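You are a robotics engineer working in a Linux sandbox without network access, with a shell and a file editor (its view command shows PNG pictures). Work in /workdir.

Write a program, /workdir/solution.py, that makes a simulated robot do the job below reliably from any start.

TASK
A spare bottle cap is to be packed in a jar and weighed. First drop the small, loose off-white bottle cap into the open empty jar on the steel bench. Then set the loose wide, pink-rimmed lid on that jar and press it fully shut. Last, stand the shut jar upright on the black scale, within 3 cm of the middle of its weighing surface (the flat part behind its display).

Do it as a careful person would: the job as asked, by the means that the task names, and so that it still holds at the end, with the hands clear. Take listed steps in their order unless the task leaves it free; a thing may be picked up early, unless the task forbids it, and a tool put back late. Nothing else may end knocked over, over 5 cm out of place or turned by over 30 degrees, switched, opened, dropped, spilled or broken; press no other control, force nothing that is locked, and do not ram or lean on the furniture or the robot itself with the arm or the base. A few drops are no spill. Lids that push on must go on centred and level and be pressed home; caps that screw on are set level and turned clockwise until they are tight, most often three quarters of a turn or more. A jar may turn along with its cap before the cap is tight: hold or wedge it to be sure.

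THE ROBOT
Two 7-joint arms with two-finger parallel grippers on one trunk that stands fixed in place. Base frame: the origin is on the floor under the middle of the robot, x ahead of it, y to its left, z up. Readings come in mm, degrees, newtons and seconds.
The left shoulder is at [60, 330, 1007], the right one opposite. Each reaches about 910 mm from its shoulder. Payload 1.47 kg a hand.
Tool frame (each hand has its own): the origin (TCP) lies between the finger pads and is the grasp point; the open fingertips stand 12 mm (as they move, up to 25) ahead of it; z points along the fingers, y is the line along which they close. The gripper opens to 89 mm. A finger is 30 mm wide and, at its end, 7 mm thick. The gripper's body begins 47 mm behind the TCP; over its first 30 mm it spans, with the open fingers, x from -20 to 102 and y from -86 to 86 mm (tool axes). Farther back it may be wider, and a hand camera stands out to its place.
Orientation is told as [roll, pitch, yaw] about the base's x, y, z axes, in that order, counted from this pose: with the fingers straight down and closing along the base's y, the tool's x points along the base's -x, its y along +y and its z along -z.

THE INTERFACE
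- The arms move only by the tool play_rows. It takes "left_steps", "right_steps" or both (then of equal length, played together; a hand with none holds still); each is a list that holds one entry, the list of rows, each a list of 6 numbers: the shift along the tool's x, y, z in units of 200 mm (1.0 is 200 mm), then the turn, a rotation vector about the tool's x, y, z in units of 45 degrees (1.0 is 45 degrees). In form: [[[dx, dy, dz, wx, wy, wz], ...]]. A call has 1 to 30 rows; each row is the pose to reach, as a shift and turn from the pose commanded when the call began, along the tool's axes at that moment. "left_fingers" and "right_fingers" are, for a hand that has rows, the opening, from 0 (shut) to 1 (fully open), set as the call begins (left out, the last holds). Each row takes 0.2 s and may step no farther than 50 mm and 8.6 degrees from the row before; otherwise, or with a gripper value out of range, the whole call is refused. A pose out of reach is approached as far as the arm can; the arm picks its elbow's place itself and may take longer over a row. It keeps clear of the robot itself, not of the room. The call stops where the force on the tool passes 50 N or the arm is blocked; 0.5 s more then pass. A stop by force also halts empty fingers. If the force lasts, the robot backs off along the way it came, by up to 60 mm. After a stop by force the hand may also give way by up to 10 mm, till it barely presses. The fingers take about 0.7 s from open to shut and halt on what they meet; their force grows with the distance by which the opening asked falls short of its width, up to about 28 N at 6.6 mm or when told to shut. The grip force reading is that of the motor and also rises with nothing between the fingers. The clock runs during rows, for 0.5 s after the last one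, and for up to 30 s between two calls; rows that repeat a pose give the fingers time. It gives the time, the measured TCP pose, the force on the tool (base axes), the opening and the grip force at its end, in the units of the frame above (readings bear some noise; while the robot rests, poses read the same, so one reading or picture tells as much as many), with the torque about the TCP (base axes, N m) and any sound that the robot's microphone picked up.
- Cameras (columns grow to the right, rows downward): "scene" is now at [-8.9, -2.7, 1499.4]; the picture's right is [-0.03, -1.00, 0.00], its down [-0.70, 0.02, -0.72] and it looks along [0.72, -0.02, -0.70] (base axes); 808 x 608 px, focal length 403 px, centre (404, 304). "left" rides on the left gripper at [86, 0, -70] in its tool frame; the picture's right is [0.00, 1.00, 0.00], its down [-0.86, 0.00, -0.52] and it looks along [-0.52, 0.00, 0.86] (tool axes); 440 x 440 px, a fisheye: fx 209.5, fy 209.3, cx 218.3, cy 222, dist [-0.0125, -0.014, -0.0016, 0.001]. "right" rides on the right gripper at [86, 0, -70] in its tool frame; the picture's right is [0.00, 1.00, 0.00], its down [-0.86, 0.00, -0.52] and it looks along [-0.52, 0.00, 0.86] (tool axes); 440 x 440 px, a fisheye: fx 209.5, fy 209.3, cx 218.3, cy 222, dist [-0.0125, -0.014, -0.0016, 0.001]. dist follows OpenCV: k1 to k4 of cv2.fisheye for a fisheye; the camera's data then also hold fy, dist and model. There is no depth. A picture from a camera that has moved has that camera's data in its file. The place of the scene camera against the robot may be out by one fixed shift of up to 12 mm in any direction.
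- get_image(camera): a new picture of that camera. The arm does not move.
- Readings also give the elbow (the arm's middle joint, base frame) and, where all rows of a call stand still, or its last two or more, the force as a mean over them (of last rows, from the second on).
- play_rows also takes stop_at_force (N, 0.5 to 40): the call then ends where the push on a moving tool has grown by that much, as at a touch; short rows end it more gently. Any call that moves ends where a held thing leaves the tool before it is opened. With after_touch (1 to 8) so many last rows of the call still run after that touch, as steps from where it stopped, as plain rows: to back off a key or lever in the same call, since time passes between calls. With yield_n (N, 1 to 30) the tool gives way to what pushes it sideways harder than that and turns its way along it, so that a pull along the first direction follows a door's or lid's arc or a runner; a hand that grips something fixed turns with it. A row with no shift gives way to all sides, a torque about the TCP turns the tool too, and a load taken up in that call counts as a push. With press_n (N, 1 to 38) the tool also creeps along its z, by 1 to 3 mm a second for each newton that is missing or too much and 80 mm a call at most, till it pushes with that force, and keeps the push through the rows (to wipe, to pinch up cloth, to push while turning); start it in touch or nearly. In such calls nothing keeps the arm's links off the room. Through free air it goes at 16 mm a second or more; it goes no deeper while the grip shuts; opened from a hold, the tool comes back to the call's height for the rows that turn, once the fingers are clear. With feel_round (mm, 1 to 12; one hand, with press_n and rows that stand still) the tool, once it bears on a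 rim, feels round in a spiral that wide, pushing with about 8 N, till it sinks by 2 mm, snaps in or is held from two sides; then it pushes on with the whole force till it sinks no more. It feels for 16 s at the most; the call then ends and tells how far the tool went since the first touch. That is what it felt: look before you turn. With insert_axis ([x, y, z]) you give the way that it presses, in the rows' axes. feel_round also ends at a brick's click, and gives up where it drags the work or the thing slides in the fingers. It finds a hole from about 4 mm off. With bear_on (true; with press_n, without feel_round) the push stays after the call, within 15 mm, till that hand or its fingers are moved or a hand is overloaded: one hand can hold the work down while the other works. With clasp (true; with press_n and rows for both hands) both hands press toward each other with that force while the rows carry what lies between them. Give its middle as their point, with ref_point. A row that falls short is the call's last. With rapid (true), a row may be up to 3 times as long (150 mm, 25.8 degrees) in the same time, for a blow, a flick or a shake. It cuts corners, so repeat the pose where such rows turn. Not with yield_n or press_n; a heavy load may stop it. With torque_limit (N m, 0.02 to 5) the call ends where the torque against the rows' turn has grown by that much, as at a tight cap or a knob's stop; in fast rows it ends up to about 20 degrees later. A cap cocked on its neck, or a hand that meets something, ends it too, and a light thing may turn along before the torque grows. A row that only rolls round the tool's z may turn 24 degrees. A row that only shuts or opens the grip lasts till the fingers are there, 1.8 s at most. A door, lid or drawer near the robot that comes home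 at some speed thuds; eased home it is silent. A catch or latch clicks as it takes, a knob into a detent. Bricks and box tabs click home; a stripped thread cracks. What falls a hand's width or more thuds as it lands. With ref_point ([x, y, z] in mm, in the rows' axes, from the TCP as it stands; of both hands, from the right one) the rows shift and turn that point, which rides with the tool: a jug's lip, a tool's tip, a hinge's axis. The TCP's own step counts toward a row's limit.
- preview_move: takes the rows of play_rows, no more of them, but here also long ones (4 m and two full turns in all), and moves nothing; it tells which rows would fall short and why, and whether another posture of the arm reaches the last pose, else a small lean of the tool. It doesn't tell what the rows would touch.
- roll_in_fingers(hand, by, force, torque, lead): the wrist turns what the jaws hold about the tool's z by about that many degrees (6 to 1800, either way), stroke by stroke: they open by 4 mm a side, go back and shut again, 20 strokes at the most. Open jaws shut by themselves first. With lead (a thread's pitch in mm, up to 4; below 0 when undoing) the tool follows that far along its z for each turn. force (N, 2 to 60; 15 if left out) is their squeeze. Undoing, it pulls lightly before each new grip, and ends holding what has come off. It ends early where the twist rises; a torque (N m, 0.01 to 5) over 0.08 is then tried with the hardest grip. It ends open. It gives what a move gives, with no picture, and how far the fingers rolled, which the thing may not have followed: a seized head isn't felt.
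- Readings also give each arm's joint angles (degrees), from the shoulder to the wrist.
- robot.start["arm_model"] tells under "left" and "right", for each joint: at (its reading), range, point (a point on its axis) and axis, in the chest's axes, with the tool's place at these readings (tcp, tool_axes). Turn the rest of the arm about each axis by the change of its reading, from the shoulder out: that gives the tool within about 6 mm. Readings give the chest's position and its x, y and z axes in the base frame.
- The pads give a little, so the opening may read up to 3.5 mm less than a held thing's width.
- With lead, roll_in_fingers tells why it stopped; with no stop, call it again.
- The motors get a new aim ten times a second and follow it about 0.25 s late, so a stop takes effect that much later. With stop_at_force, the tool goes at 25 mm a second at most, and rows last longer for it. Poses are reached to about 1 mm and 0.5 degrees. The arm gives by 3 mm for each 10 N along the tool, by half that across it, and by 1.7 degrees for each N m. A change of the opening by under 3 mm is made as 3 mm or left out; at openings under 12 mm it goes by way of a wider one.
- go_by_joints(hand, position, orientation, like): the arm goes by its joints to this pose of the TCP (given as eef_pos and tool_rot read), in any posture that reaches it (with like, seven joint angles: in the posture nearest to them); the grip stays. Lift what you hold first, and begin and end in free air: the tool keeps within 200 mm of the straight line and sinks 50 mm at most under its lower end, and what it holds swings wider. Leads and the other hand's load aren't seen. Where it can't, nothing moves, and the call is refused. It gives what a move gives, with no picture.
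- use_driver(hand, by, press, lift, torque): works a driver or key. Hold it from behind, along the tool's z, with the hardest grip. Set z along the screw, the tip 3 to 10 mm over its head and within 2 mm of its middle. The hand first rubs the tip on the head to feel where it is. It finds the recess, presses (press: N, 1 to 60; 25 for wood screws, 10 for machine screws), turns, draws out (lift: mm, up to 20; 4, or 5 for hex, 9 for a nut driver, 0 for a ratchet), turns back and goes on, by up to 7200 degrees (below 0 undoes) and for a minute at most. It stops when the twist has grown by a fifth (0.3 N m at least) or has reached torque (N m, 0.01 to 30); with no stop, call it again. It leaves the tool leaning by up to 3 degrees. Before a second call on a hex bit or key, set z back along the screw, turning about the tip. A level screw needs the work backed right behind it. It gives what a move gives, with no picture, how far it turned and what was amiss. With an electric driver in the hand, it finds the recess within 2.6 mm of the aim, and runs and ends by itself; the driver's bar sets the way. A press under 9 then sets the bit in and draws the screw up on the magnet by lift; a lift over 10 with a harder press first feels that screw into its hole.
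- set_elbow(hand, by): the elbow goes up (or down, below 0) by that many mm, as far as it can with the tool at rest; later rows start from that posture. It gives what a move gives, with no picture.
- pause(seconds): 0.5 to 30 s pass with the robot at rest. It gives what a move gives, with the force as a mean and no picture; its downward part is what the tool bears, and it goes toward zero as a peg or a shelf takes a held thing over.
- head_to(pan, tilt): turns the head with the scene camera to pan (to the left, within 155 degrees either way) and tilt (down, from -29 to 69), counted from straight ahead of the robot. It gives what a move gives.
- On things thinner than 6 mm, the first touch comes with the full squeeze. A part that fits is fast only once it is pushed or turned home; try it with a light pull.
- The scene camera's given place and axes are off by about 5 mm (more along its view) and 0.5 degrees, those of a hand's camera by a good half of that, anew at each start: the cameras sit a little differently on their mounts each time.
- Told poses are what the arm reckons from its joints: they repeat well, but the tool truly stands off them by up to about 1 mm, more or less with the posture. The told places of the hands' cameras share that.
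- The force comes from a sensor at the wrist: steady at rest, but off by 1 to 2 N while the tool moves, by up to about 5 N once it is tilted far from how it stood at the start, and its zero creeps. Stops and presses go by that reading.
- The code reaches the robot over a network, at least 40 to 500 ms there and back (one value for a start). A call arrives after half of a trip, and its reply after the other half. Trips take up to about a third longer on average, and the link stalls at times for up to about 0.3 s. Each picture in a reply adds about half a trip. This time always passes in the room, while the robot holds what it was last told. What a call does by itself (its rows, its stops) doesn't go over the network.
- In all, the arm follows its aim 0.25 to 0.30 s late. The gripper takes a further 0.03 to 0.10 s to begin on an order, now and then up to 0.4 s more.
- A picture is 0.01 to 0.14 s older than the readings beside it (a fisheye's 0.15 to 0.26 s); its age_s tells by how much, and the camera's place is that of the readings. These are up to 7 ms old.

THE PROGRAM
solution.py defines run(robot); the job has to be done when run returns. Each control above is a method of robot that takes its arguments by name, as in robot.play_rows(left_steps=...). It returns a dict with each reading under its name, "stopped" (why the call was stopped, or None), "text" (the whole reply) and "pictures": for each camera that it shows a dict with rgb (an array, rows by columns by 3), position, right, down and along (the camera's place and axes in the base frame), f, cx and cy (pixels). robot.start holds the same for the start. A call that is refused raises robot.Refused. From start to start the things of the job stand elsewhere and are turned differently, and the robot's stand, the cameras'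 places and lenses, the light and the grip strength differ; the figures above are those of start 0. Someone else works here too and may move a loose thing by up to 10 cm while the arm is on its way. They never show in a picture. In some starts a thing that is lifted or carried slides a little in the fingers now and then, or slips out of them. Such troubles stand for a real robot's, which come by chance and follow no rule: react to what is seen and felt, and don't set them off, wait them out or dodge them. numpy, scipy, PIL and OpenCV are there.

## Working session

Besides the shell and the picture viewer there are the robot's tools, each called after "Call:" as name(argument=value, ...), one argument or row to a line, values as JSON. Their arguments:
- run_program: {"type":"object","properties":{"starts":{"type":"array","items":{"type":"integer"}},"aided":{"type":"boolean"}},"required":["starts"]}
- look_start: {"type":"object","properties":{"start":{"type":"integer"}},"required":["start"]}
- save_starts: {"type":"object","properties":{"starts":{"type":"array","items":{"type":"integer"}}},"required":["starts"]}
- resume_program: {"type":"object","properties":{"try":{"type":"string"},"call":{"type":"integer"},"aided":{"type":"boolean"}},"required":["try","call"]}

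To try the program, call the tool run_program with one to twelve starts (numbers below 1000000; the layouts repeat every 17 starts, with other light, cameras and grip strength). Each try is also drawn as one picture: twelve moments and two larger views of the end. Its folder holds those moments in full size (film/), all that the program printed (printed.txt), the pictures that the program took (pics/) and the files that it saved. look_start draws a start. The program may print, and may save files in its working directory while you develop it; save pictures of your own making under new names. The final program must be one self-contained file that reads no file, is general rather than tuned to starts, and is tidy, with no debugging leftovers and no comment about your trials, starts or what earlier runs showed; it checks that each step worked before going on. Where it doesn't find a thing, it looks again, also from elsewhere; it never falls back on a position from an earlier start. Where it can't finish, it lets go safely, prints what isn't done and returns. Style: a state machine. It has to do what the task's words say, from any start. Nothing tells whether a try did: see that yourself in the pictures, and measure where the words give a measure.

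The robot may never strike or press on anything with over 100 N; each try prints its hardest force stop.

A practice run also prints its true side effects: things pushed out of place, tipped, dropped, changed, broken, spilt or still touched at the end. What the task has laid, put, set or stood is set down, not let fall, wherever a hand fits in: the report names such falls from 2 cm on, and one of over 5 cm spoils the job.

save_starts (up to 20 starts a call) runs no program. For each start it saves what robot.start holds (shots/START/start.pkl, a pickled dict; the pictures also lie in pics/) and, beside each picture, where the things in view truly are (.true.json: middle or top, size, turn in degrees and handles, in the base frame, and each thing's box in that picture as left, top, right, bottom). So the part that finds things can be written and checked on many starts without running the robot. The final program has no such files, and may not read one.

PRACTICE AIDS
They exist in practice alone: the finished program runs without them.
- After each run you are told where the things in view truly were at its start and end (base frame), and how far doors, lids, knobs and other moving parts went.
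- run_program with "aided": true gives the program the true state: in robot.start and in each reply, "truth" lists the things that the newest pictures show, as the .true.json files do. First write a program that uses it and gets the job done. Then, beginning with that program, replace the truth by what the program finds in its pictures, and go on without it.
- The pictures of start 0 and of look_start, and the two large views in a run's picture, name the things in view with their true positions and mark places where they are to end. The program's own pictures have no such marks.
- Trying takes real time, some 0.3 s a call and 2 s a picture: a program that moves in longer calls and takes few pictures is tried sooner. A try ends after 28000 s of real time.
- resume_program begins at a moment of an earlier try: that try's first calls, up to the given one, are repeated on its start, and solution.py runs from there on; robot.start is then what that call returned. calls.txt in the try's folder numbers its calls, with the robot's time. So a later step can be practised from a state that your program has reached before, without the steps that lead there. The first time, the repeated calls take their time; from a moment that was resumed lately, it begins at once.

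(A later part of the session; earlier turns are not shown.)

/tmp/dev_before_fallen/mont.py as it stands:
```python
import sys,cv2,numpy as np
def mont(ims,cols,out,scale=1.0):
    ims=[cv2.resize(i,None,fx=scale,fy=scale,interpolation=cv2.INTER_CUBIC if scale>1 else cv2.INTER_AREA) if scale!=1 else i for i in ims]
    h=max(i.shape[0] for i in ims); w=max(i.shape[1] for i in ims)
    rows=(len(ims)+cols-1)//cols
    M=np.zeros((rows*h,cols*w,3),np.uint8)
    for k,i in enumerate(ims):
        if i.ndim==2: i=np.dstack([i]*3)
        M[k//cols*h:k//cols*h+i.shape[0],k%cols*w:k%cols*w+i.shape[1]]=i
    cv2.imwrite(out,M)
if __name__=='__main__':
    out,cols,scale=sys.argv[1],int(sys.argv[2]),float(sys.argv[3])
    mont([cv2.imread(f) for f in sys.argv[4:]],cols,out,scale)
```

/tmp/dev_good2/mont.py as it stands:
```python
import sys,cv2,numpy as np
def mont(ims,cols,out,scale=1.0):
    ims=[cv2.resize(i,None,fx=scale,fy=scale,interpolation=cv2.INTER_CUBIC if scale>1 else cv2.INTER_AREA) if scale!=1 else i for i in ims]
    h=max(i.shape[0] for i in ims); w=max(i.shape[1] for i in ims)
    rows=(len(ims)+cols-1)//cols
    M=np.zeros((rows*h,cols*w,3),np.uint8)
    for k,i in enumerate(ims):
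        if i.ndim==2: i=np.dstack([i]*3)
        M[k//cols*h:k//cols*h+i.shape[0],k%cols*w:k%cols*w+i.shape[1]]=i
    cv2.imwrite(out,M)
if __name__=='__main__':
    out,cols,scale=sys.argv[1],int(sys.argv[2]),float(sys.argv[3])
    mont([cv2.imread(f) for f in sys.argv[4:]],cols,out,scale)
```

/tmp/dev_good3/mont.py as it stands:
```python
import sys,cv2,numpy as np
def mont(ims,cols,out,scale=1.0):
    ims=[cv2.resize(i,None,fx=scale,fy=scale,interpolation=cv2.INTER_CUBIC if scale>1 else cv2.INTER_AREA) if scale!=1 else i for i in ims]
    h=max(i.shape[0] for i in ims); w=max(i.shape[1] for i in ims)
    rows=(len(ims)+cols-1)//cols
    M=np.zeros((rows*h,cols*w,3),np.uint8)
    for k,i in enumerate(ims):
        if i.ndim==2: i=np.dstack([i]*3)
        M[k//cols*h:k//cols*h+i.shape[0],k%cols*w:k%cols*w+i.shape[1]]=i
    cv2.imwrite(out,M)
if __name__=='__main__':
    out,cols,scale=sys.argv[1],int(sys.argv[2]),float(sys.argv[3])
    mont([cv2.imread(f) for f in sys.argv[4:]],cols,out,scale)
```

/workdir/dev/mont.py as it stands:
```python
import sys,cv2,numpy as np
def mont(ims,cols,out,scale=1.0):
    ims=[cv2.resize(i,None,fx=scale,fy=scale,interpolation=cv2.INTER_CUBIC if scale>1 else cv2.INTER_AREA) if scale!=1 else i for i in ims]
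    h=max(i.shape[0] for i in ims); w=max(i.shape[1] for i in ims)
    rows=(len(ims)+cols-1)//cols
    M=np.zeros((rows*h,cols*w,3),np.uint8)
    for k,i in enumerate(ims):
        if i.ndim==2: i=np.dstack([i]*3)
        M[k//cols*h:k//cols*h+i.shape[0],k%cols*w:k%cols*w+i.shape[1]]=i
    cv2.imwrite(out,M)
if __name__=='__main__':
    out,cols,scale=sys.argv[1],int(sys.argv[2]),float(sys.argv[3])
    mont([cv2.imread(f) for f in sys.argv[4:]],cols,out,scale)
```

View /tmp/m026.png

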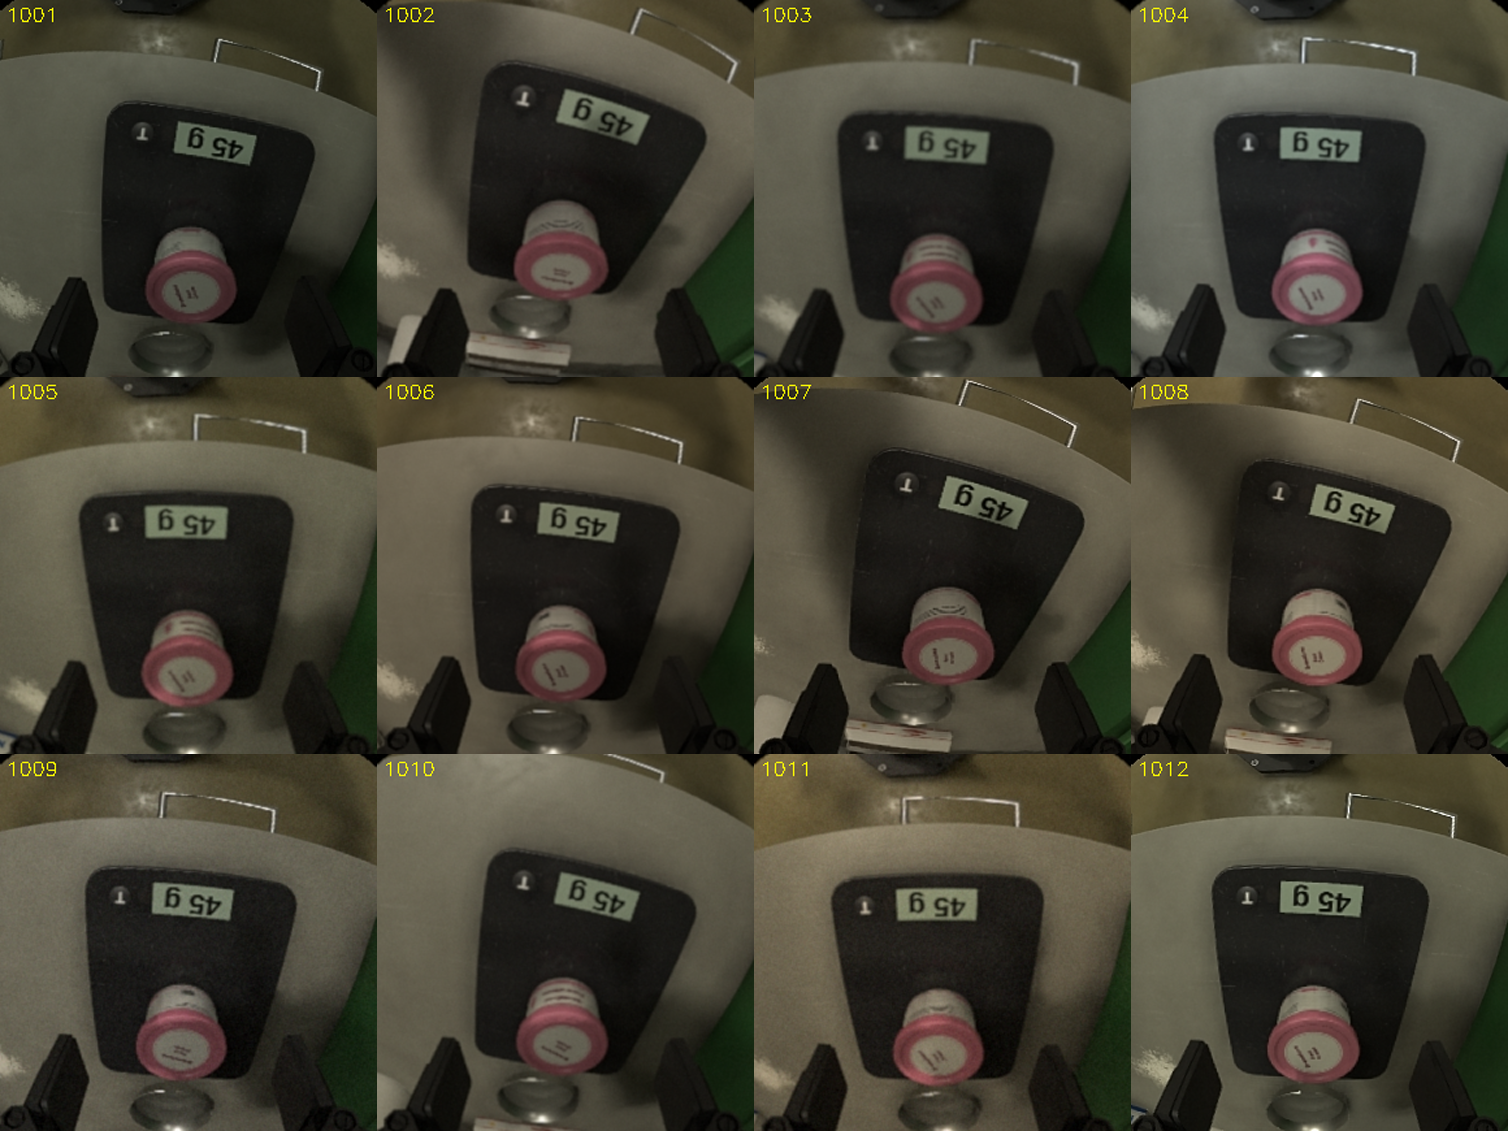

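Call:
run_program(
  starts=[1013,1014,1015,1016,1017,2203,31877,45012,77777,123456,500321,987654],
)

```text
start 1013: the program ran to its end; ended at 155 s after 122 calls; force stops 0; side effects: none; picture: runs/027_start1013/film.png
truly, at the start (base frame, mm): aloe gel cap middle [570.0, -325.0, 889.0], turned 180.0 degrees; used cream jar middle [615.0, -69.0, 905.0], turned -26.0 degrees; kitchen scale pan top [666.0, 75.0, 898.0], turned -90.0 degrees; kitchen scale tare button middle [562.0, 20.0, 899.0], slid to -0.0 (shut 0.0, open 2.0); lid middle [638.0, -435.0, 1081.0], turned -85.0 degrees; mouthwash bottle middle [638.0, -435.0, 986.0], turned -85.0 degrees
truly, at the end (base frame, mm): aloe gel cap middle [667.0, 88.0, 911.0], turned -83.0 degrees; used cream jar middle [671.0, 77.0, 923.0], turned -18.0 degrees; kitchen scale pan top [666.0, 75.0, 898.0], turned -90.0 degrees; lid middle [638.0, -435.0, 1081.0], turned -85.0 degrees; mouthwash bottle middle [638.0, -435.0, 986.0], turned -85.0 degrees; stacking box middle [678.0, 445.0, 970.0], turned -90.0 degrees
truly, parts that move: kitchen scale tare button slides from 0 (shut) to 2 (open) mm: -0 at the start, -0 to -0 on the way, -0 at the end; aloe gel flip lid turns from 0 (shut) to 150 (open) degrees: -0 at the start, -0 to -0 on the way, -0 at the end; shampoo bottle flip lid turns from 0 (shut) to 150 (open) degrees: -0 at the start, -0 to -0 on the way, -0 at the end; right bench drawer slides from 0 (shut) to 360 (open) mm: 0 at the start, 0 to 0 on the way, 0 at the end; middle bench drawer slides from 0 (shut) to 360 (open) mm: 0 at the start, 0 to 0 on the way, 0 at the end
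The shut jar stands on the scale.

start 1014: the program ran to its end; ended at 181 s after 128 calls; force stops 0; side effects: none; picture: runs/027_start1014/film.png
truly, at the start (base frame, mm): aloe gel cap middle [570.0, -287.0, 889.0], turned 180.0 degrees; used cream jar middle [590.0, -94.0, 905.0], turned -97.0 degrees; kitchen scale pan top [666.0, 113.0, 898.0], turned -90.0 degrees; kitchen scale tare button middle [562.0, 58.0, 899.0], slid to -0.0 (shut 0.0, open 2.0); lid middle [638.0, -397.0, 1081.0], turned -85.0 degrees; kitchen scale middle [648.0, 113.0, 889.0], turned -90.0 degrees; aloe gel flip lid middle [570.0, -287.0, 902.0], turned to -0.0 degrees (shut 0.0, open 150.0); lid middle [580.0, -187.0, 885.0], turned 180.0 degrees; mouthwash bottle middle [638.0, -397.0, 986.0], turned -85.0 degrees
truly, at the end (base frame, mm): used cream jar middle [665.0, 112.0, 923.0], turned -77.0 degrees; kitchen scale pan top [666.0, 113.0, 898.0], turned -90.0 degrees; lid middle [638.0, -397.0, 1081.0], turned -85.0 degrees; mouthwash bottle middle [638.0, -397.0, 986.0], turned -85.0 degrees; stacking box middle [678.0, 483.0, 970.0], turned -90.0 degrees
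truly, parts that move: kitchen scale tare button slides from 0 (shut) to 2 (open) mm: -0 at the start, -0 to -0 on the way, -0 at the end; aloe gel flip lid turns from 0 (shut) to 150 (open) degrees: -0 at the start, -0 to -0 on the way, -0 at the end; shampoo bottle flip lid turns from 0 (shut) to 150 (open) degrees: -0 at the start, -0 to -0 on the way, -0 at the end; right bench drawer slides from 0 (shut) to 360 (open) mm: 0 at the start, 0 to 0 on the way, 0 at the end; middle bench drawer slides from 0 (shut) to 360 (open) mm: 0 at the start, 0 to 0 on the way, 0 at the end
The shut jar stands on the scale.

start 1015: the program ran to its end; ended at 211 s after 129 calls; force stops 0; side effects: none; picture: runs/027_start1015/film.png
truly, at the start (base frame, mm): aloe gel cap middle [520.0, -210.0, 889.0], turned 180.0 degrees; used cream jar middle [560.0, 12.0, 905.0], turned 157.0 degrees; kitchen scale pan top [616.0, 190.0, 898.0], turned -90.0 degrees; lid middle [588.0, -320.0, 1081.0], turned -85.0 degrees; kitchen scale tare button middle [512.0, 135.0, 899.0], slid to -0.0 (shut 0.0, open 2.0); aloe gel flip lid middle [520.0, -210.0, 902.0], turned to -0.0 degrees (shut 0.0, open 150.0); lid middle [530.0, -110.0, 885.0], turned 180.0 degrees; mouthwash bottle middle [588.0, -320.0, 986.0], turned -85.0 degrees; kitchen scale middle [598.0, 190.0, 889.0], turned -90.0 degrees; shampoo bottle middle [720.0, -230.0, 977.0], turned 180.0 degrees
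truly, at the end (base frame, mm): used cream jar middle [617.0, 189.0, 923.0], turned 170.0 degrees; kitchen scale pan top [616.0, 190.0, 898.0], turned -90.0 degrees; lid middle [588.0, -320.0, 1081.0], turned -85.0 degrees; mouthwash bottle middle [588.0, -320.0, 986.0], turned -85.0 degrees; stacking box middle [628.0, 560.0, 970.0], turned -90.0 degrees; lid middle [617.0, 189.0, 946.0], turned -160.0 degrees; kitchen scale tare button middle [512.0, 135.0, 899.0], slid to -0.0 (shut 0.0, open 2.0); shampoo bottle flip lid middle [720.0, -230.0, 1080.0], turned to -0.0 degrees (shut 0.0, open 150.0)
truly, parts that move: kitchen scale tare button slides from 0 (shut) to 2 (open) mm: -0 at the start, -0 to -0 on the way, -0 at the end; aloe gel flip lid turns from 0 (shut) to 150 (open) degrees: -0 at the start, -0 to -0 on the way, -0 at the end; shampoo bottle flip lid turns from 0 (shut) to 150 (open) degrees: -0 at the start, -0 to -0 on the way, -0 at the end; right bench drawer slides from 0 (shut) to 360 (open) mm: 0 at the start, 0 to 0 on the way, 0 at the end; middle bench drawer slides from 0 (shut) to 360 (open) mm: 0 at the start, 0 to 0 on the way, 0 at the end; left bench drawer slides from 0 (shut) to 360 (open) mm: 0 at the start, 0 to 0 on the way, 0 at the end
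The shut jar stands on the scale.

start 1016: the program ran to its end; ended at 159 s after 118 calls; force stops 0; side effects: none; picture: runs/027_start1016/film.png
truly, at the start (base frame, mm): aloe gel cap middle [571.0, -160.0, 889.0], turned 180.0 degrees; used cream jar middle [613.0, 69.0, 905.0], turned 69.0 degrees; kitchen scale pan top [667.0, 240.0, 898.0], turned -90.0 degrees; lid middle [639.0, -270.0, 1081.0], turned -85.0 degrees; aloe gel flip lid middle [571.0, -160.0, 902.0], turned to -0.0 degrees (shut 0.0, open 150.0); kitchen scale tare button middle [563.0, 185.0, 899.0], slid to -0.0 (shut 0.0, open 2.0); lid middle [581.0, -60.0, 885.0], turned 180.0 degrees; mouthwash bottle middle [639.0, -270.0, 986.0], turned -85.0 degrees; shampoo bottle flip lid middle [771.0, -180.0, 1080.0], turned to -0.0 degrees (shut 0.0, open 150.0); kitchen scale middle [649.0, 240.0, 889.0], turned -90.0 degrees
truly, at the end (base frame, mm): used cream jar middle [669.0, 242.0, 923.0], turned 86.0 degrees; kitchen scale pan top [667.0, 240.0, 898.0], turned -90.0 degrees; lid middle [639.0, -270.0, 1081.0], turned -85.0 degrees; mouthwash bottle middle [639.0, -270.0, 986.0], turned -85.0 degrees; kitchen scale tare button middle [563.0, 185.0, 899.0], slid to -0.0 (shut 0.0, open 2.0); lid middle [669.0, 242.0, 947.0], turned -155.0 degrees
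truly, parts that move: aloe gel flip lid turns from 0 (shut) to 150 (open) degrees: -0 at the start, -0 to -0 on the way, -0 at the end; kitchen scale tare button slides from 0 (shut) to 2 (open) mm: -0 at the start, -0 to -0 on the way, -0 at the end; shampoo bottle flip lid turns from 0 (shut) to 150 (open) degrees: -0 at the start, -0 to -0 on the way, -0 at the end; right bench drawer slides from 0 (shut) to 360 (open) mm: 0 at the start, 0 to 0 on the way, 0 at the end; middle bench drawer slides from 0 (shut) to 360 (open) mm: 0 at the start, 0 to 0 on the way, 0 at the end; left bench drawer slides from 0 (shut) to 360 (open) mm: 0 at the start, 0 to 0 on the way, 0 at the end
The shut jar stands on the scale.

start 1017: the program ran to its end; ended at 250 s after 176 calls; force stops 0; side effects: none; picture: runs/027_start1017/film.png
truly, at the start (base frame, mm): aloe gel cap middle [570.0, -238.0, 889.0], turned 180.0 degrees; used cream jar middle [628.0, -9.0, 905.0], turned -48.0 degrees; kitchen scale pan top [666.0, 162.0, 898.0], turned -90.0 degrees; kitchen scale tare button middle [562.0, 107.0, 899.0], slid to -0.0 (shut 0.0, open 2.0); aloe gel flip lid middle [570.0, -238.0, 902.0], turned to -0.0 degrees (shut 0.0, open 150.0); lid middle [638.0, -348.0, 1081.0], turned -85.0 degrees; lid middle [580.0, -138.0, 885.0], turned 180.0 degrees; mouthwash bottle middle [638.0, -348.0, 986.0], turned -85.0 degrees; kitchen scale middle [648.0, 162.0, 889.0], turned -90.0 degrees; shampoo bottle flip lid middle [770.0, -258.0, 1080.0], turned to -0.0 degrees (shut 0.0, open 150.0)
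truly, at the end (base frame, mm): used cream jar middle [665.0, 162.0, 923.0], turned -33.0 degrees; kitchen scale pan top [666.0, 162.0, 898.0], turned -90.0 degrees; lid middle [638.0, -348.0, 1081.0], turned -85.0 degrees; mouthwash bottle middle [638.0, -348.0, 986.0], turned -85.0 degrees; stacking box middle [678.0, 532.0, 970.0], turned -90.0 degrees
truly, parts that move: kitchen scale tare button slides from 0 (shut) to 2 (open) mm: -0 at the start, -0 to -0 on the way, -0 at the end; aloe gel flip lid turns from 0 (shut) to 150 (open) degrees: -0 at the start, -0 to -0 on the way, -0 at the end; shampoo bottle flip lid turns from 0 (shut) to 150 (open) degrees: -0 at the start, -0 to -0 on the way, -0 at the end; right bench drawer slides from 0 (shut) to 360 (open) mm: 0 at the start, 0 to 0 on the way, 0 at the end; middle bench drawer slides from 0 (shut) to 360 (open) mm: 0 at the start, 0 to 0 on the way, 0 at the end
The shut jar stands on the scale.

start 2203: the program ran to its end; ended at 141 s after 102 calls; force stops 0; side effects: none; picture: runs/027_start2203/film.png
truly, at the start (base frame, mm): aloe gel cap middle [570.0, -325.0, 889.0], turned 180.0 degrees; used cream jar middle [615.0, -69.0, 905.0], turned -26.0 degrees; kitchen scale pan top [666.0, 75.0, 898.0], turned -90.0 degrees; kitchen scale tare button middle [562.0, 20.0, 899.0], slid to -0.0 (shut 0.0, open 2.0); kitchen scale middle [648.0, 75.0, 889.0], turned -90.0 degrees; lid middle [580.0, -225.0, 885.0], turned 180.0 degrees; aloe gel flip lid middle [570.0, -325.0, 902.0], turned to -0.0 degrees (shut 0.0, open 150.0); lid middle [638.0, -435.0, 1081.0], turned -85.0 degrees; mouthwash bottle middle [638.0, -435.0, 986.0], turned -85.0 degrees
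truly, at the end (base frame, mm): aloe gel cap middle [671.0, 77.0, 911.0], turned -82.0 degrees; used cream jar middle [669.0, 75.0, 923.0], turned -18.0 degrees; kitchen scale pan top [666.0, 75.0, 898.0], turned -90.0 degrees; lid middle [638.0, -435.0, 1081.0], turned -85.0 degrees; mouthwash bottle middle [638.0, -435.0, 986.0], turned -85.0 degrees; stacking box middle [678.0, 445.0, 970.0], turned -90.0 degrees
truly, parts that move: kitchen scale tare button slides from 0 (shut) to 2 (open) mm: -0 at the start, -0 to -0 on the way, -0 at the end; aloe gel flip lid turns from 0 (shut) to 150 (open) degrees: -0 at the start, -0 to -0 on the way, -0 at the end; shampoo bottle flip lid turns from 0 (shut) to 150 (open) degrees: -0 at the start, -0 to -0 on the way, -0 at the end; right bench drawer slides from 0 (shut) to 360 (open) mm: 0 at the start, 0 to 0 on the way, 0 at the end; middle bench drawer slides from 0 (shut) to 360 (open) mm: 0 at the start, 0 to 0 on the way, 0 at the end
The shut jar stands on the scale.

start 31877: the program ran to its end; ended at 168 s after 124 calls; force stops 0; side effects: none; picture: runs/027_start31877/film.png
truly, at the start (base frame, mm): aloe gel cap middle [570.0, -289.0, 889.0], turned 180.0 degrees; used cream jar middle [618.0, -31.0, 905.0], turned -109.0 degrees; kitchen scale pan top [666.0, 111.0, 898.0], turned -90.0 degrees; aloe gel flip lid middle [570.0, -289.0, 902.0], turned to -0.0 degrees (shut 0.0, open 150.0); lid middle [580.0, -189.0, 885.0], turned 180.0 degrees; lid middle [638.0, -399.0, 1081.0], turned -85.0 degrees; kitchen scale tare button middle [562.0, 56.0, 899.0], slid to -0.0 (shut 0.0, open 2.0); mouthwash bottle middle [638.0, -399.0, 986.0], turned -85.0 degrees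; kitchen scale middle [648.0, 111.0, 889.0], turned -90.0 degrees
truly, at the end (base frame, mm): used cream jar middle [665.0, 113.0, 923.0], turned -95.0 degrees; kitchen scale pan top [666.0, 111.0, 898.0], turned -90.0 degrees; lid middle [638.0, -399.0, 1081.0], turned -85.0 degrees; mouthwash bottle middle [638.0, -399.0, 986.0], turned -85.0 degrees; stacking box middle [678.0, 481.0, 970.0], turned -90.0 degrees
truly, parts that move: aloe gel flip lid turns from 0 (shut) to 150 (open) degrees: -0 at the start, -0 to -0 on the way, -0 at the end; kitchen scale tare button slides from 0 (shut) to 2 (open) mm: -0 at the start, -0 to -0 on the way, -0 at the end; shampoo bottle flip lid turns from 0 (shut) to 150 (open) degrees: -0 at the start, -0 to -0 on the way, -0 at the end; right bench drawer slides from 0 (shut) to 360 (open) mm: 0 at the start, 0 to 0 on the way, 0 at the end; middle bench drawer slides from 0 (shut) to 360 (open) mm: 0 at the start, 0 to 0 on the way, 0 at the end
The shut jar stands on the scale.

start 45012: the program ran to its end; ended at 176 s after 134 calls; force stops 0; side effects: none; picture: runs/027_start45012/film.png
truly, at the start (base frame, mm): aloe gel cap middle [571.0, -160.0, 889.0], turned 180.0 degrees; used cream jar middle [613.0, 69.0, 905.0], turned 69.0 degrees; kitchen scale pan top [667.0, 240.0, 898.0], turned -90.0 degrees; lid middle [639.0, -270.0, 1081.0], turned -85.0 degrees; aloe gel flip lid middle [571.0, -160.0, 902.0], turned to -0.0 degrees (shut 0.0, open 150.0); kitchen scale tare button middle [563.0, 185.0, 899.0], slid to -0.0 (shut 0.0, open 2.0); lid middle [581.0, -60.0, 885.0], turned 180.0 degrees; mouthwash bottle middle [639.0, -270.0, 986.0], turned -85.0 degrees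; shampoo bottle flip lid middle [771.0, -180.0, 1080.0], turned to -0.0 degrees (shut 0.0, open 150.0); kitchen scale middle [649.0, 240.0, 889.0], turned -90.0 degrees
truly, at the end (base frame, mm): used cream jar middle [670.0, 237.0, 923.0], turned 85.0 degrees; kitchen scale pan top [667.0, 240.0, 898.0], turned -90.0 degrees; lid middle [639.0, -270.0, 1081.0], turned -85.0 degrees; mouthwash bottle middle [639.0, -270.0, 986.0], turned -85.0 degrees; kitchen scale tare button middle [563.0, 185.0, 899.0], slid to -0.0 (shut 0.0, open 2.0)
truly, parts that move: aloe gel flip lid turns from 0 (shut) to 150 (open) degrees: -0 at the start, -0 to -0 on the way, -0 at the end; kitchen scale tare button slides from 0 (shut) to 2 (open) mm: -0 at the start, -0 to -0 on the way, -0 at the end; shampoo bottle flip lid turns from 0 (shut) to 150 (open) degrees: -0 at the start, -0 to -0 on the way, -0 at the end; right bench drawer slides from 0 (shut) to 360 (open) mm: 0 at the start, 0 to 0 on the way, 0 at the end; middle bench drawer slides from 0 (shut) to 360 (open) mm: 0 at the start, 0 to 0 on the way, 0 at the end; left bench drawer slides from 0 (shut) to 360 (open) mm: 0 at the start, 0 to 0 on the way, 0 at the end
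The shut jar stands on the scale.

start 77777: the program ran to its end; ended at 226 s after 143 calls; force stops 0; side effects: none; picture: runs/027_start77777/film.png
truly, at the start (base frame, mm): aloe gel cap middle [570.0, -289.0, 889.0], turned 180.0 degrees; used cream jar middle [618.0, -31.0, 905.0], turned -109.0 degrees; kitchen scale pan top [666.0, 111.0, 898.0], turned -90.0 degrees; kitchen scale tare button middle [562.0, 56.0, 899.0], slid to -0.0 (shut 0.0, open 2.0); lid middle [638.0, -399.0, 1081.0], turned -85.0 degrees; lid middle [580.0, -189.0, 885.0], turned 180.0 degrees; aloe gel flip lid middle [570.0, -289.0, 902.0], turned to -0.0 degrees (shut 0.0, open 150.0); kitchen scale middle [648.0, 111.0, 889.0], turned -90.0 degrees; mouthwash bottle middle [638.0, -399.0, 986.0], turned -85.0 degrees
truly, at the end (base frame, mm): used cream jar middle [663.0, 111.0, 923.0], turned -96.0 degrees; kitchen scale pan top [666.0, 111.0, 898.0], turned -90.0 degrees; lid middle [638.0, -399.0, 1081.0], turned -85.0 degrees; mouthwash bottle middle [638.0, -399.0, 986.0], turned -85.0 degrees; stacking box middle [678.0, 481.0, 970.0], turned -90.0 degrees
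truly, parts that move: kitchen scale tare button slides from 0 (shut) to 2 (open) mm: -0 at the start, -0 to -0 on the way, -0 at the end; aloe gel flip lid turns from 0 (shut) to 150 (open) degrees: -0 at the start, -0 to -0 on the way, -0 at the end; shampoo bottle flip lid turns from 0 (shut) to 150 (open) degrees: -0 at the start, -0 to -0 on the way, -0 at the end; right bench drawer slides from 0 (shut) to 360 (open) mm: 0 at the start, 0 to 0 on the way, 0 at the end; middle bench drawer slides from 0 (shut) to 360 (open) mm: 0 at the start, 0 to 0 on the way, 0 at the end
DROP_CAP: the cap slipped out of the fingers
The shut jar stands on the scale.

start 123456: the program ran to its end; ended at 171 s after 130 calls; force stops 0; side effects: none; picture: runs/027_start123456/film.png
truly, at the start (base frame, mm): aloe gel cap middle [570.0, -289.0, 889.0], turned 180.0 degrees; used cream jar middle [618.0, -31.0, 905.0], turned -109.0 degrees; kitchen scale pan top [666.0, 111.0, 898.0], turned -90.0 degrees; kitchen scale tare button middle [562.0, 56.0, 899.0], slid to -0.0 (shut 0.0, open 2.0); kitchen scale middle [648.0, 111.0, 889.0], turned -90.0 degrees; lid middle [638.0, -399.0, 1081.0], turned -85.0 degrees; aloe gel flip lid middle [570.0, -289.0, 902.0], turned to -0.0 degrees (shut 0.0, open 150.0); lid middle [580.0, -189.0, 885.0], turned 180.0 degrees
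truly, at the end (base frame, mm): used cream jar middle [665.0, 109.0, 923.0], turned -96.0 degrees; kitchen scale pan top [666.0, 111.0, 898.0], turned -90.0 degrees; lid middle [638.0, -399.0, 1081.0], turned -85.0 degrees; mouthwash bottle middle [638.0, -399.0, 986.0], turned -85.0 degrees; stacking box middle [678.0, 481.0, 970.0], turned -90.0 degrees
truly, parts that move: kitchen scale tare button slides from 0 (shut) to 2 (open) mm: -0 at the start, -0 to -0 on the way, -0 at the end; aloe gel flip lid turns from 0 (shut) to 150 (open) degrees: -0 at the start, -0 to -0 on the way, -0 at the end; shampoo bottle flip lid turns from 0 (shut) to 150 (open) degrees: -0 at the start, -0 to -0 on the way, -0 at the end; right bench drawer slides from 0 (shut) to 360 (open) mm: 0 at the start, 0 to 0 on the way, 0 at the end; middle bench drawer slides from 0 (shut) to 360 (open) mm: 0 at the start, 0 to 0 on the way, 0 at the end
The shut jar stands on the scale.

start 500321: the program ran to its end; ended at 184 s after 117 calls; force stops 0; side effects: none; picture: runs/027_start500321/film.png
truly, at the start (base frame, mm): aloe gel cap middle [570.0, -287.0, 889.0], turned 180.0 degrees; used cream jar middle [590.0, -94.0, 905.0], turned -97.0 degrees; kitchen scale pan top [666.0, 113.0, 898.0], turned -90.0 degrees; kitchen scale tare button middle [562.0, 58.0, 899.0], slid to -0.0 (shut 0.0, open 2.0); kitchen scale middle [648.0, 113.0, 889.0], turned -90.0 degrees; lid middle [638.0, -397.0, 1081.0], turned -85.0 degrees; aloe gel flip lid middle [570.0, -287.0, 902.0], turned to -0.0 degrees (shut 0.0, open 150.0); lid middle [580.0, -187.0, 885.0], turned 180.0 degrees; mouthwash bottle middle [638.0, -397.0, 986.0], turned -85.0 degrees
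truly, at the end (base frame, mm): used cream jar middle [666.0, 114.0, 923.0], turned -77.0 degrees; kitchen scale pan top [666.0, 113.0, 898.0], turned -90.0 degrees; lid middle [638.0, -397.0, 1081.0], turned -85.0 degrees; mouthwash bottle middle [638.0, -397.0, 986.0], turned -85.0 degrees; stacking box middle [678.0, 483.0, 970.0], turned -90.0 degrees
truly, parts that move: kitchen scale tare button slides from 0 (shut) to 2 (open) mm: -0 at the start, -0 to -0 on the way, -0 at the end; aloe gel flip lid turns from 0 (shut) to 150 (open) degrees: -0 at the start, -0 to -0 on the way, -0 at the end; shampoo bottle flip lid turns from 0 (shut) to 150 (open) degrees: -0 at the start, -0 to -0 on the way, -0 at the end; right bench drawer slides from 0 (shut) to 360 (open) mm: 0 at the start, 0 to 0 on the way, 0 at the end; middle bench drawer slides from 0 (shut) to 360 (open) mm: 0 at the start, 0 to 0 on the way, 0 at the end
The shut jar stands on the scale.

start 987654: the program ran to its end; ended at 162 s after 114 calls; force stops 0; side effects: none; picture: runs/027_start987654/film.png
truly, at the start (base frame, mm): aloe gel cap middle [570.0, -321.0, 889.0], turned 180.0 degrees; used cream jar middle [616.0, -78.0, 905.0], turned 116.0 degrees; kitchen scale pan top [666.0, 79.0, 898.0], turned -90.0 degrees; kitchen scale tare button middle [562.0, 24.0, 899.0], slid to -0.0 (shut 0.0, open 2.0); aloe gel flip lid middle [570.0, -321.0, 902.0], turned to -0.0 degrees (shut 0.0, open 150.0); lid middle [638.0, -431.0, 1081.0], turned -85.0 degrees; lid middle [580.0, -221.0, 885.0], turned 180.0 degrees; kitchen scale middle [648.0, 79.0, 889.0], turned -90.0 degrees; mouthwash bottle middle [638.0, -431.0, 986.0], turned -85.0 degrees
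truly, at the end (base frame, mm): aloe gel cap middle [670.0, 88.0, 911.0], turned -81.0 degrees; used cream jar middle [668.0, 81.0, 923.0], turned 125.0 degrees; kitchen scale pan top [666.0, 79.0, 898.0], turned -90.0 degrees; lid middle [638.0, -431.0, 1081.0], turned -85.0 degrees; mouthwash bottle middle [638.0, -431.0, 986.0], turned -85.0 degrees; stacking box middle [678.0, 449.0, 970.0], turned -90.0 degrees
truly, parts that move: kitchen scale tare button slides from 0 (shut) to 2 (open) mm: -0 at the start, -0 to -0 on the way, -0 at the end; aloe gel flip lid turns from 0 (shut) to 150 (open) degrees: -0 at the start, -0 to -0 on the way, -0 at the end; shampoo bottle flip lid turns from 0 (shut) to 150 (open) degrees: -0 at the start, -0 to -0 on the way, -0 at the end; right bench drawer slides from 0 (shut) to 360 (open) mm: 0 at the start, 0 to 0 on the way, 0 at the end; middle bench drawer slides from 0 (shut) to 360 (open) mm: 0 at the start, 0 to 0 on the way, 0 at the end
The shut jar stands on the scale.
```

```bash
cd /workdir; python3 - <<'E'
import glob,cv2,sys
sys.path.insert(0,'dev')
from mont import mont
ims=[]
for d in sorted(glob.glob('runs/027_start*'),key=lambda s:int(s.split('start')[1])):
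    f=[p for p in sorted(glob.glob(d+'/pics/*.png')) if 'scene' not in p][-1]
    im=cv2.imread(f)[40:330,75:365].copy()
    cv2.putText(im,d.split('start')[1],(4,16),0,0.5,(0,255,255),1)
    ims.append(im)
mont(ims,4,'/tmp/m027.png',1.3)
fs=[p for p in sorted(glob.glob('runs/027_start77777/pics/*.png')) if 'scene' not in p][2:26]
ims=[]
for f in fs:
    im=cv2.imread(f)[110:400,75:365].copy()
    cv2.putText(im,f.split('/')[-1][:-4],(4,16),0,0.5,(0,255,255),1)
    ims.append(im)
mont(ims,6,'/tmp/m77777.png',0.85)
E
awk '{print $4}' runs/027_start1017/calls.txt | sort | uniq -c; awk '{printf "%s:%s:%s ", $1,$2,substr($4,1,4)}' runs/027_start1017/calls.txt; echo; grep -n "^def \|^class \|    def " solution.py | wc -l
```

```text
     54 get_image
      4 go_by_joints
      2 head_to
    116 play_rows
1:2.1:play 2:4.1:go_b 3:6.4:go_b 4:7.7:head 5:8.0:get_ 6:15.2:play 7:17.8:play 8:18.0:get_ 9:19.1:get_ 10:21.3:play 11:21.5:get_ 12:24.0:play 13:24.2:get_ 14:27.7:play 15:27.9:get_ 16:30.4:play 17:30.6:get_ 18:33.2:play 19:33.4:get_ 20:36.4:play 21:36.6:get_ 22:37.2:get_ 23:41.1:play 24:41.4:get_ 25:43.0:play 26:43.2:get_ 27:44.8:play 28:47.0:play 29:48.4:play 30:49.5:play 31:49.8:get_ 32:53.7:play 33:53.9:get_ 34:55.9:play 35:56.1:get_ 36:59.4:play 37:60.6:play 38:62.0:play 39:63.5:play 40:63.8:get_ 41:65.6:play 42:65.8:get_ 43:67.9:play 44:68.9:play 45:73.3:play 46:74.8:play 47:77.0:play 48:77.2:get_ 49:79.0:play 50:79.2:get_ 51:80.6:play 52:84.1:play 53:85.3:play 54:85.5:get_ 55:87.4:play 56:88.6:play 57:88.8:get_ 58:91.2:play 59:91.4:get_ 60:93.6:play 61:93.8:get_ 62:95.1:play 63:96.3:play 64:97.4:play 65:99.2:play 66:99.4:get_ 67:100.7:play 68:101.9:play 69:103.8:play 70:104.0:get_ 71:105.3:play 72:106.5:play 73:107.7:play 74:109.7:play 75:110.0:get_ 76:111.3:play 77:112.4:play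 78:113.6:play 79:115.4:play 80:115.7:get_ 81:117.0:play 82:118.2:play 83:119.3:play 84:120.5:play 85:122.5:play 86:122.8:get_ 87:124.1:play 88:125.2:play 89:127.4:play 90:127.6:get_ 91:128.9:play 92:130.1:play 93:132.1:play 94:132.3:get_ 95:133.6:play 96:134.8:play 97:136.0:play 98:138.2:play 99:138.5:get_ 100:139.8:play 101:140.9:play 102:142.1:play 103:143.3:play 104:145.1:play 105:145.3:get_ 106:146.6:play 107:147.8:play 108:149.0:play 109:151.0:play 110:151.2:get_ 111:152.6:play 112:153.7:play 113:155.7:play 114:155.9:get_ 115:158.0:play 116:158.3:get_ 117:159.6:play 118:162.7:play 119:162.9:get_ 120:164.6:play 121:166.0:play 122:167.4:play 123:167.6:get_ 124:169.2:play 125:169.4:get_ 126:170.8:play 127:172.3:play 128:173.5:play 129:178.0:play 130:179.1:play 131:184.0:play 132:185.2:play 133:186.5:play 134:189.3:play 135:192.4:play 136:193.5:go_b 137:196.6:play 138:199.2:play 139:199.4:get_ 140:199.9:get_ 141:201.7:play 142:201.9:get_ 143:203.7:play 144:203.9:get_ 145:207.1:play 146:207.3:get_ 147:209.5:play 148:209.8:get_ 149:212.4:play 150:212.6:get_ 151:215.0:play 152:215.2:get_ 153:217.8:play 154:218.1:get_ 155:219.7:play 156:219.9:get_ 157:221.3:play 158:223.8:play 159:225.5:play 160:226.7:play 161:226.9:get_ 162:230.1:play 163:230.3:get_ 164:231.9:play 165:236.8:play 166:237.0:get_ 167:238.3:play 168:239.9:play 169:241.5:play 170:241.7:get_ 171:242.2:get_ 172:245.0:play 173:247.3:play 174:248.4:go_b 175:249.7:head 176:249.9:get_ 
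161
```

View /tmp/m027.png

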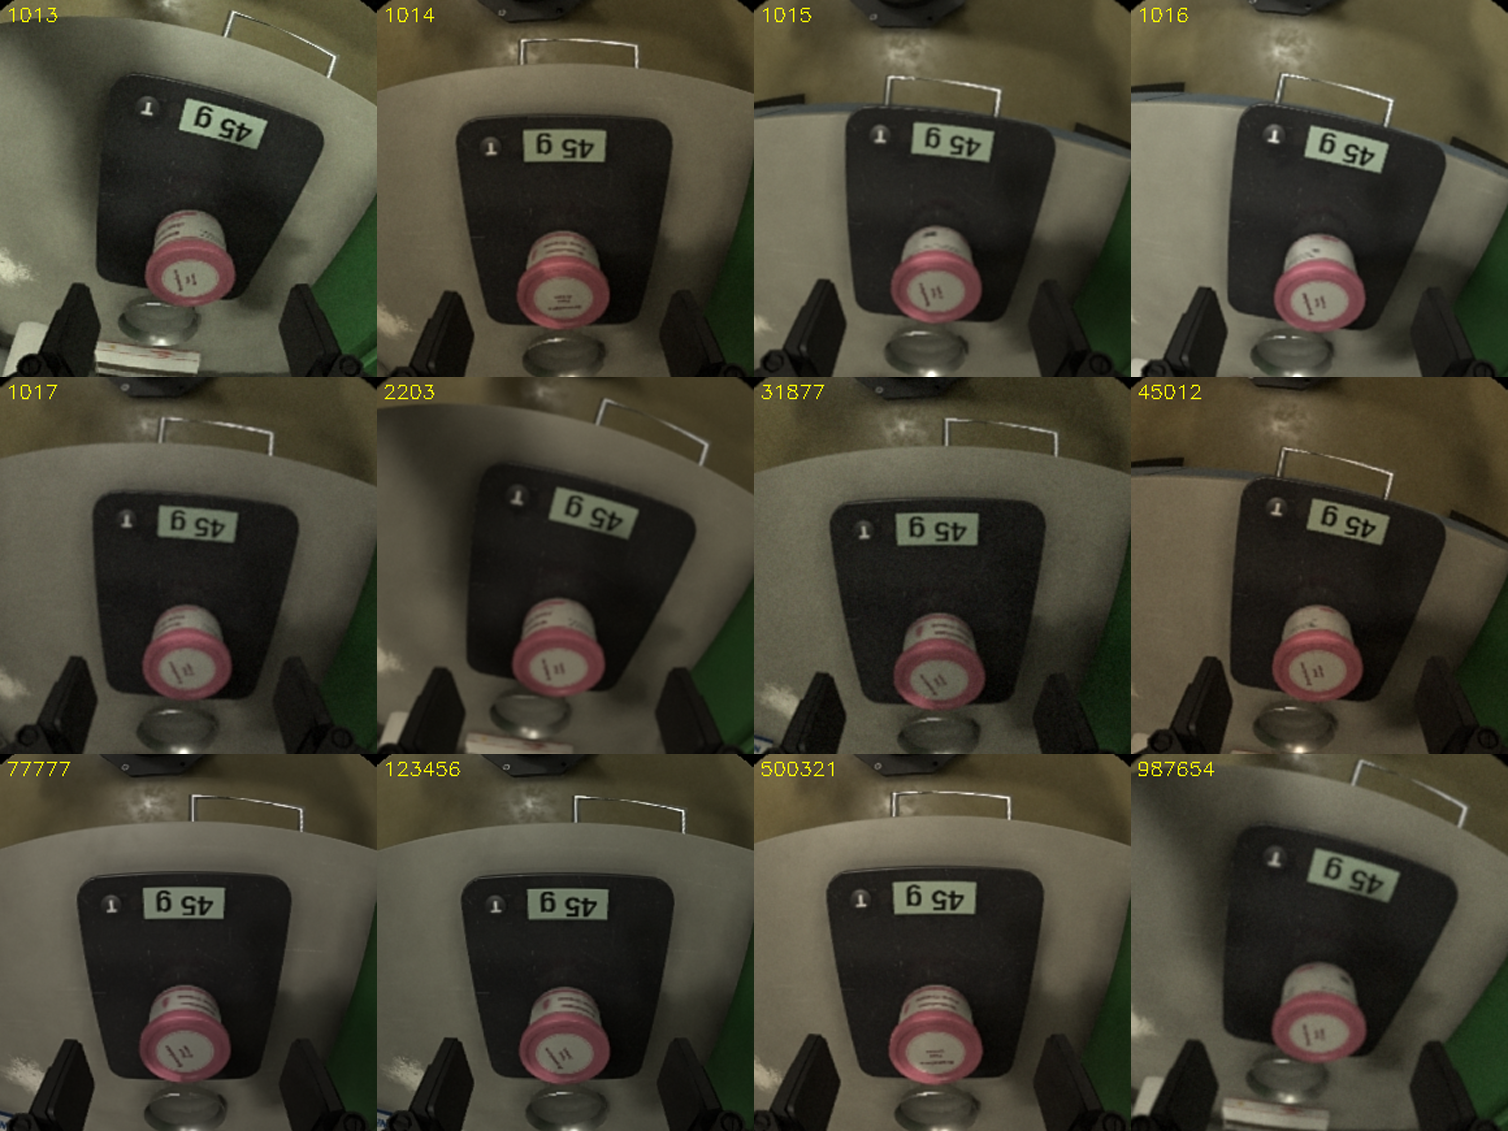

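View /tmp/m77777.png

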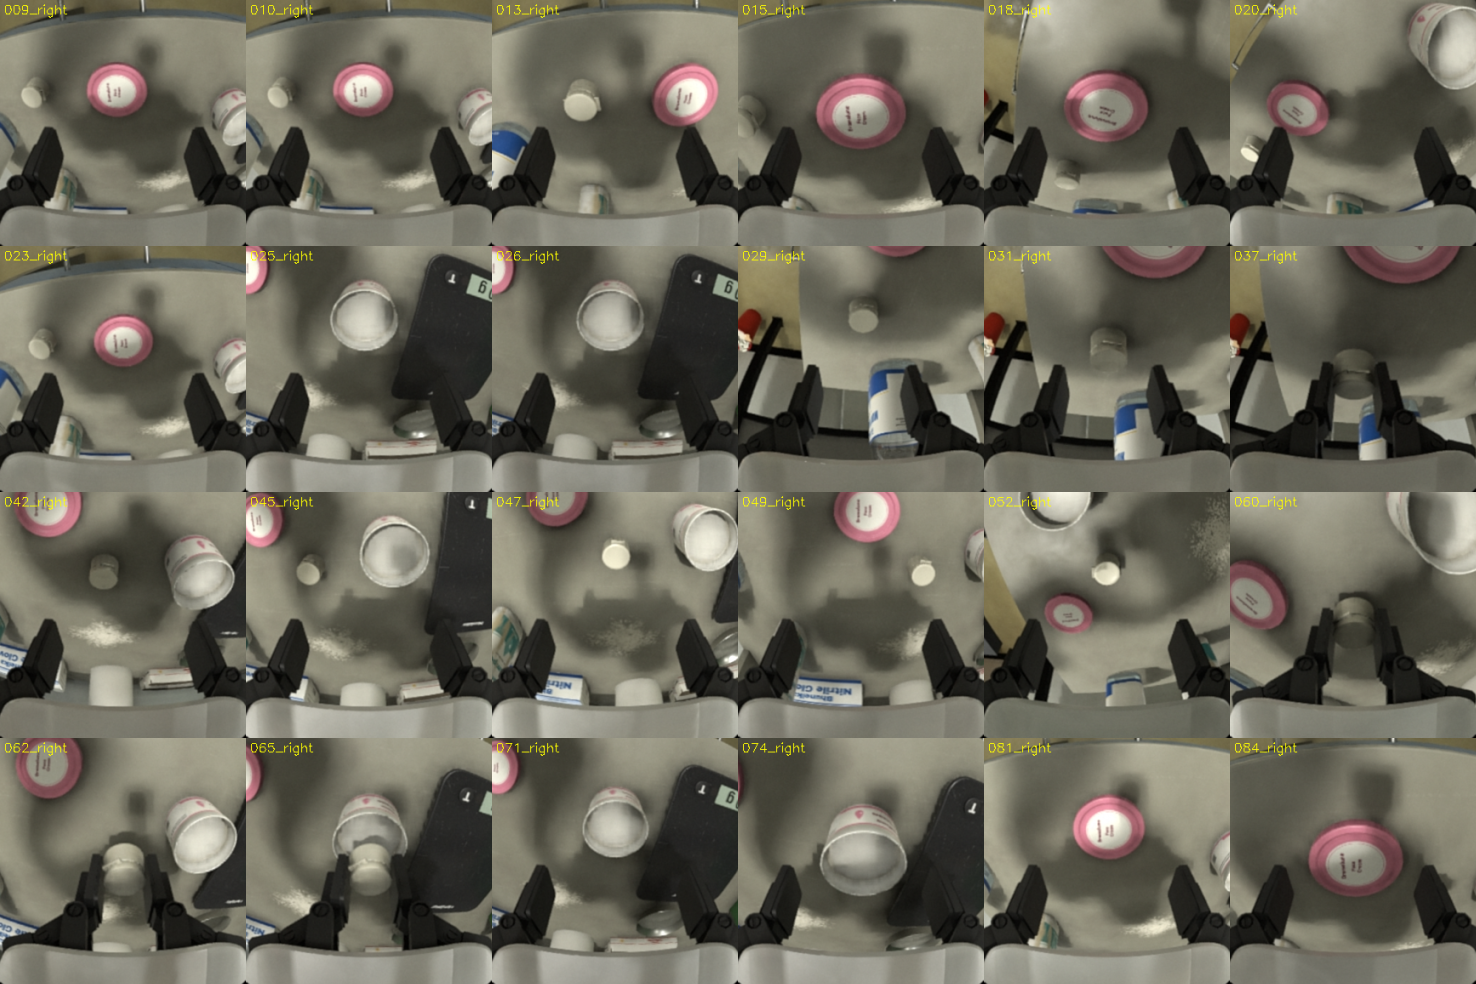

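```bash
cd /workdir; python3 - <<'E'
import glob,cv2,sys
sys.path.insert(0,'dev')
from mont import mont
fs=[p for p in sorted(glob.glob('runs/027_start1017/pics/*.png')) if 'scene' not in p]
fs=fs[18:42]
ims=[]
for f in fs:
    im=cv2.imread(f)[110:400,75:365].copy()
    cv2.putText(im,f.split('/')[-1][:-4],(4,16),0,0.5,(0,255,255),1)
    ims.append(im)
mont(ims,6,'/tmp/m1017.png',0.85)
E
cmp solution.py runs/027_start1017/solution.py && cmp solution.py runs/026_start1001/solution.py && echo same; grep -n "open(\|imread\|pickle\|truth\|np.load" solution.py; sed -n 1,30p solution.py; grep -n "def seat_lid" -A75 solution.py | head -170
```

```text
same
"""Pack a bottle cap into a jar, press the lid on and stand the jar on the scale.

`Job` is the state machine. The head's camera finds the things, a hand's camera measures each of
them again just before it is touched, and the last millimetres go by feel. Trouble in any state
leads to RECOVER, which empties the hand and has the bench looked at anew.

Lengths are in mm, angles in degrees, forces in N; places are in the base frame.
"""
from collections import Counter
from dataclasses import dataclass
from enum import Enum, auto
from itertools import product

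import cv2
import numpy as np
from scipy import ndimage, optimize, special
from scipy.spatial.transform import Rotation

# Sizes of the workplace and of the things on it.
BENCH_HEIGHT = 880.0                        # nominal; the fingers feel the true height
WORK_MIDDLE, WORK_RADIUS = (640.0, -40.0), 480.0
WORK_DEPTH = (430.0, 880.0)
CAP_RADIUS, CAP_TOP_RADIUS, CAP_HEIGHT = 15.5, 14.2, 25.0
JAR_RADIUS, RIM_RADIUS, JAR_HEIGHT = 32.0, 31.1, 49.0
LID_RADIUS, LID_HEIGHT = 36.0, 9.5
LABEL_RADIUS, LABEL_HEIGHT = 22.5, 7.4      # the white disc on the lid
SEATED_FOOT, SHUT_FOOT = 44.5, 43.4         # the lid's underside above the jar's
JAR_WEIGHT = 0.45                           # with the cap and the lid
SCALE_HALF, SCALE_HEIGHT = (110.0, 85.0), 18.0
PAN_OFFSET = 18.0                           # from the scale's middle, away from its display
1385:    def seat_lid(self):
1386-        """Tap the lid on the rim, each time at the likeliest middle left, till it slides over."""
1387-        arm, bench = self.arm, self.bench
1388-        shifts = grid((0.0, 0.0), 3.5, 0.25)
1389-
1390-        def fits(shift):
1391-            return special.expit((0.65 - np.linalg.norm(shifts - shift, axis=-1)) / 0.35)
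1392-
1393-        axes = self.sight_jar(JAR_HEIGHT + 10.0, 88.0)
1394-        yaw = np.degrees(np.arctan2(-axes[0, 1], axes[1, 1]))
1395-        jar = bench.things["jar"].xy
1396-        self.carry(at(jar, bench.height + JAR_HEIGHT + 10.0), axes)
1397-        if not (arm.watch_load(arm.view()) and LEAN_LIMITS[0] < arm.load.lean < LEAN_LIMITS[1]):
1398-            raise Trouble("the lid is not held with its label up")
1399-        arm.snapped = False
1400-        belief = 1.0 / (1.0 + np.sum(shifts ** 2, axis=1) / 0.9 ** 2) ** 2
1401-        for _ in range(10):
1402-            foot = self.tap(jar + shifts[np.argmax(fits(shifts[:, None]) @ belief)], yaw)
1403-            if foot is not None and abs(foot[2] - bench.height - SEATED_FOOT) < 1.8:
1404-                bench.note("lid", foot, foot[2])
1405-                arm.set_gap(OPEN_GAP)
1406-                arm.rise(25.0)
1407-                return State.PRESS_LID
1408-            if foot is None:
1409-                break
1410-            belief *= 1.0 - fits(foot[:2] - jar)
1411-            arm.rise(3.0)
1412-        arm.rise(bench.height + JAR_HEIGHT + 10.0 - arm.foot()[2])
1413-        return State.SEAT_LID
1414-
1415-    def press_lid(self):
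1416-        """Press the seated lid home with the shut fingertips."""
1417-        bench = self.bench
1418-        lean = self.take_arm([(bench.things["lid"].xy, 100.0)])
1419-        axes, lean = self.hover_over("lid", LID_HEIGHT, OPEN_GAP, lean, ("lid", "jar"))
1420-        arm, lid = self.arm, bench.things["lid"]
1421-        level = bench.label and bench.label[0].tilt() < 2.5
1422-        if not (self.lid_fast or level and abs(lid.foot - bench.height - SEATED_FOOT) < 2.2):
1423-            return State.FETCH_LID
1424-        # With a lean, the fingertips' lower corner does the pressing.
1425-        spot = lid.xy + np.sign(axes[2, 0]) * min(lean * 5.0, 14.0) * axes[:2, 0]
1426-        above = grip_place(spot, lid.top + 6.0, axes, 0.0, 0.0)
1427-        arm.move(at(above, max(arm.aim[2], above[2] + 4.0)))
1428-        arm.set_gap(0.0)
1429-        arm.move(above)
1430-        for force in (12.0, 22.0, 32.0):
1431-            arm.lower(above[2] - 16.0 - force, force, step=1.0)
1432-            top = arm.tips() - bench.height
1433-            arm.move(above)
1434-            if arm.snapped:
1435-                break
1436-        arm.rise(20.0)
1437-        self.shut = (arm.snapped or self.lid_fast) and abs(top - SHUT_FOOT - LID_HEIGHT) < 3.0
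1438-        return State.FETCH_JAR if self.shut else State.FETCH_LID
1439-
1440-    def fetch_jar(self):
1441-        bench = self.bench
1442-        stops = [(bench.things["lid"].xy, 95.0), (bench.pan(), 95.0)]
1443-        if self.best_arm(stops)[1] > MOST_LEAN["jar"]:
1444-            return State.MOVE_JAR
1445-        bench.note("jar", bench.things["lid"].xy)
1446-        lean = self.take_arm(stops)
1447-        self.look_from(bench.things["scale"].xy, (-100.0, 0.0), bench.height + 160.0, 20.0)
1448-        self.take_jar("shut jar", "lid", lean)
1449-        return State.SET_JAR
1450-
1451-    def set_jar(self):
1452-        """Carry the jar to the weighing surface, making sure of the scale's place on the way."""
1453-        bench = self.bench
1454-        height = bench.height + SCALE_HEIGHT
1455-        for _ in range(4):
1456-            pan = bench.pan()
1457-            axes = self.placing_axes(at(pan, height), ("scale",))
1458-            self.carry(at(pan - 25.0 * heading(bench.things["scale"].yaw), height + 18.0), axes)
1459-            if "scale" not in self.look()[1]:
1460-                self.carry(at(pan - 50.0 * heading(bench.things["scale"].yaw), height + 25.0), axes)
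```

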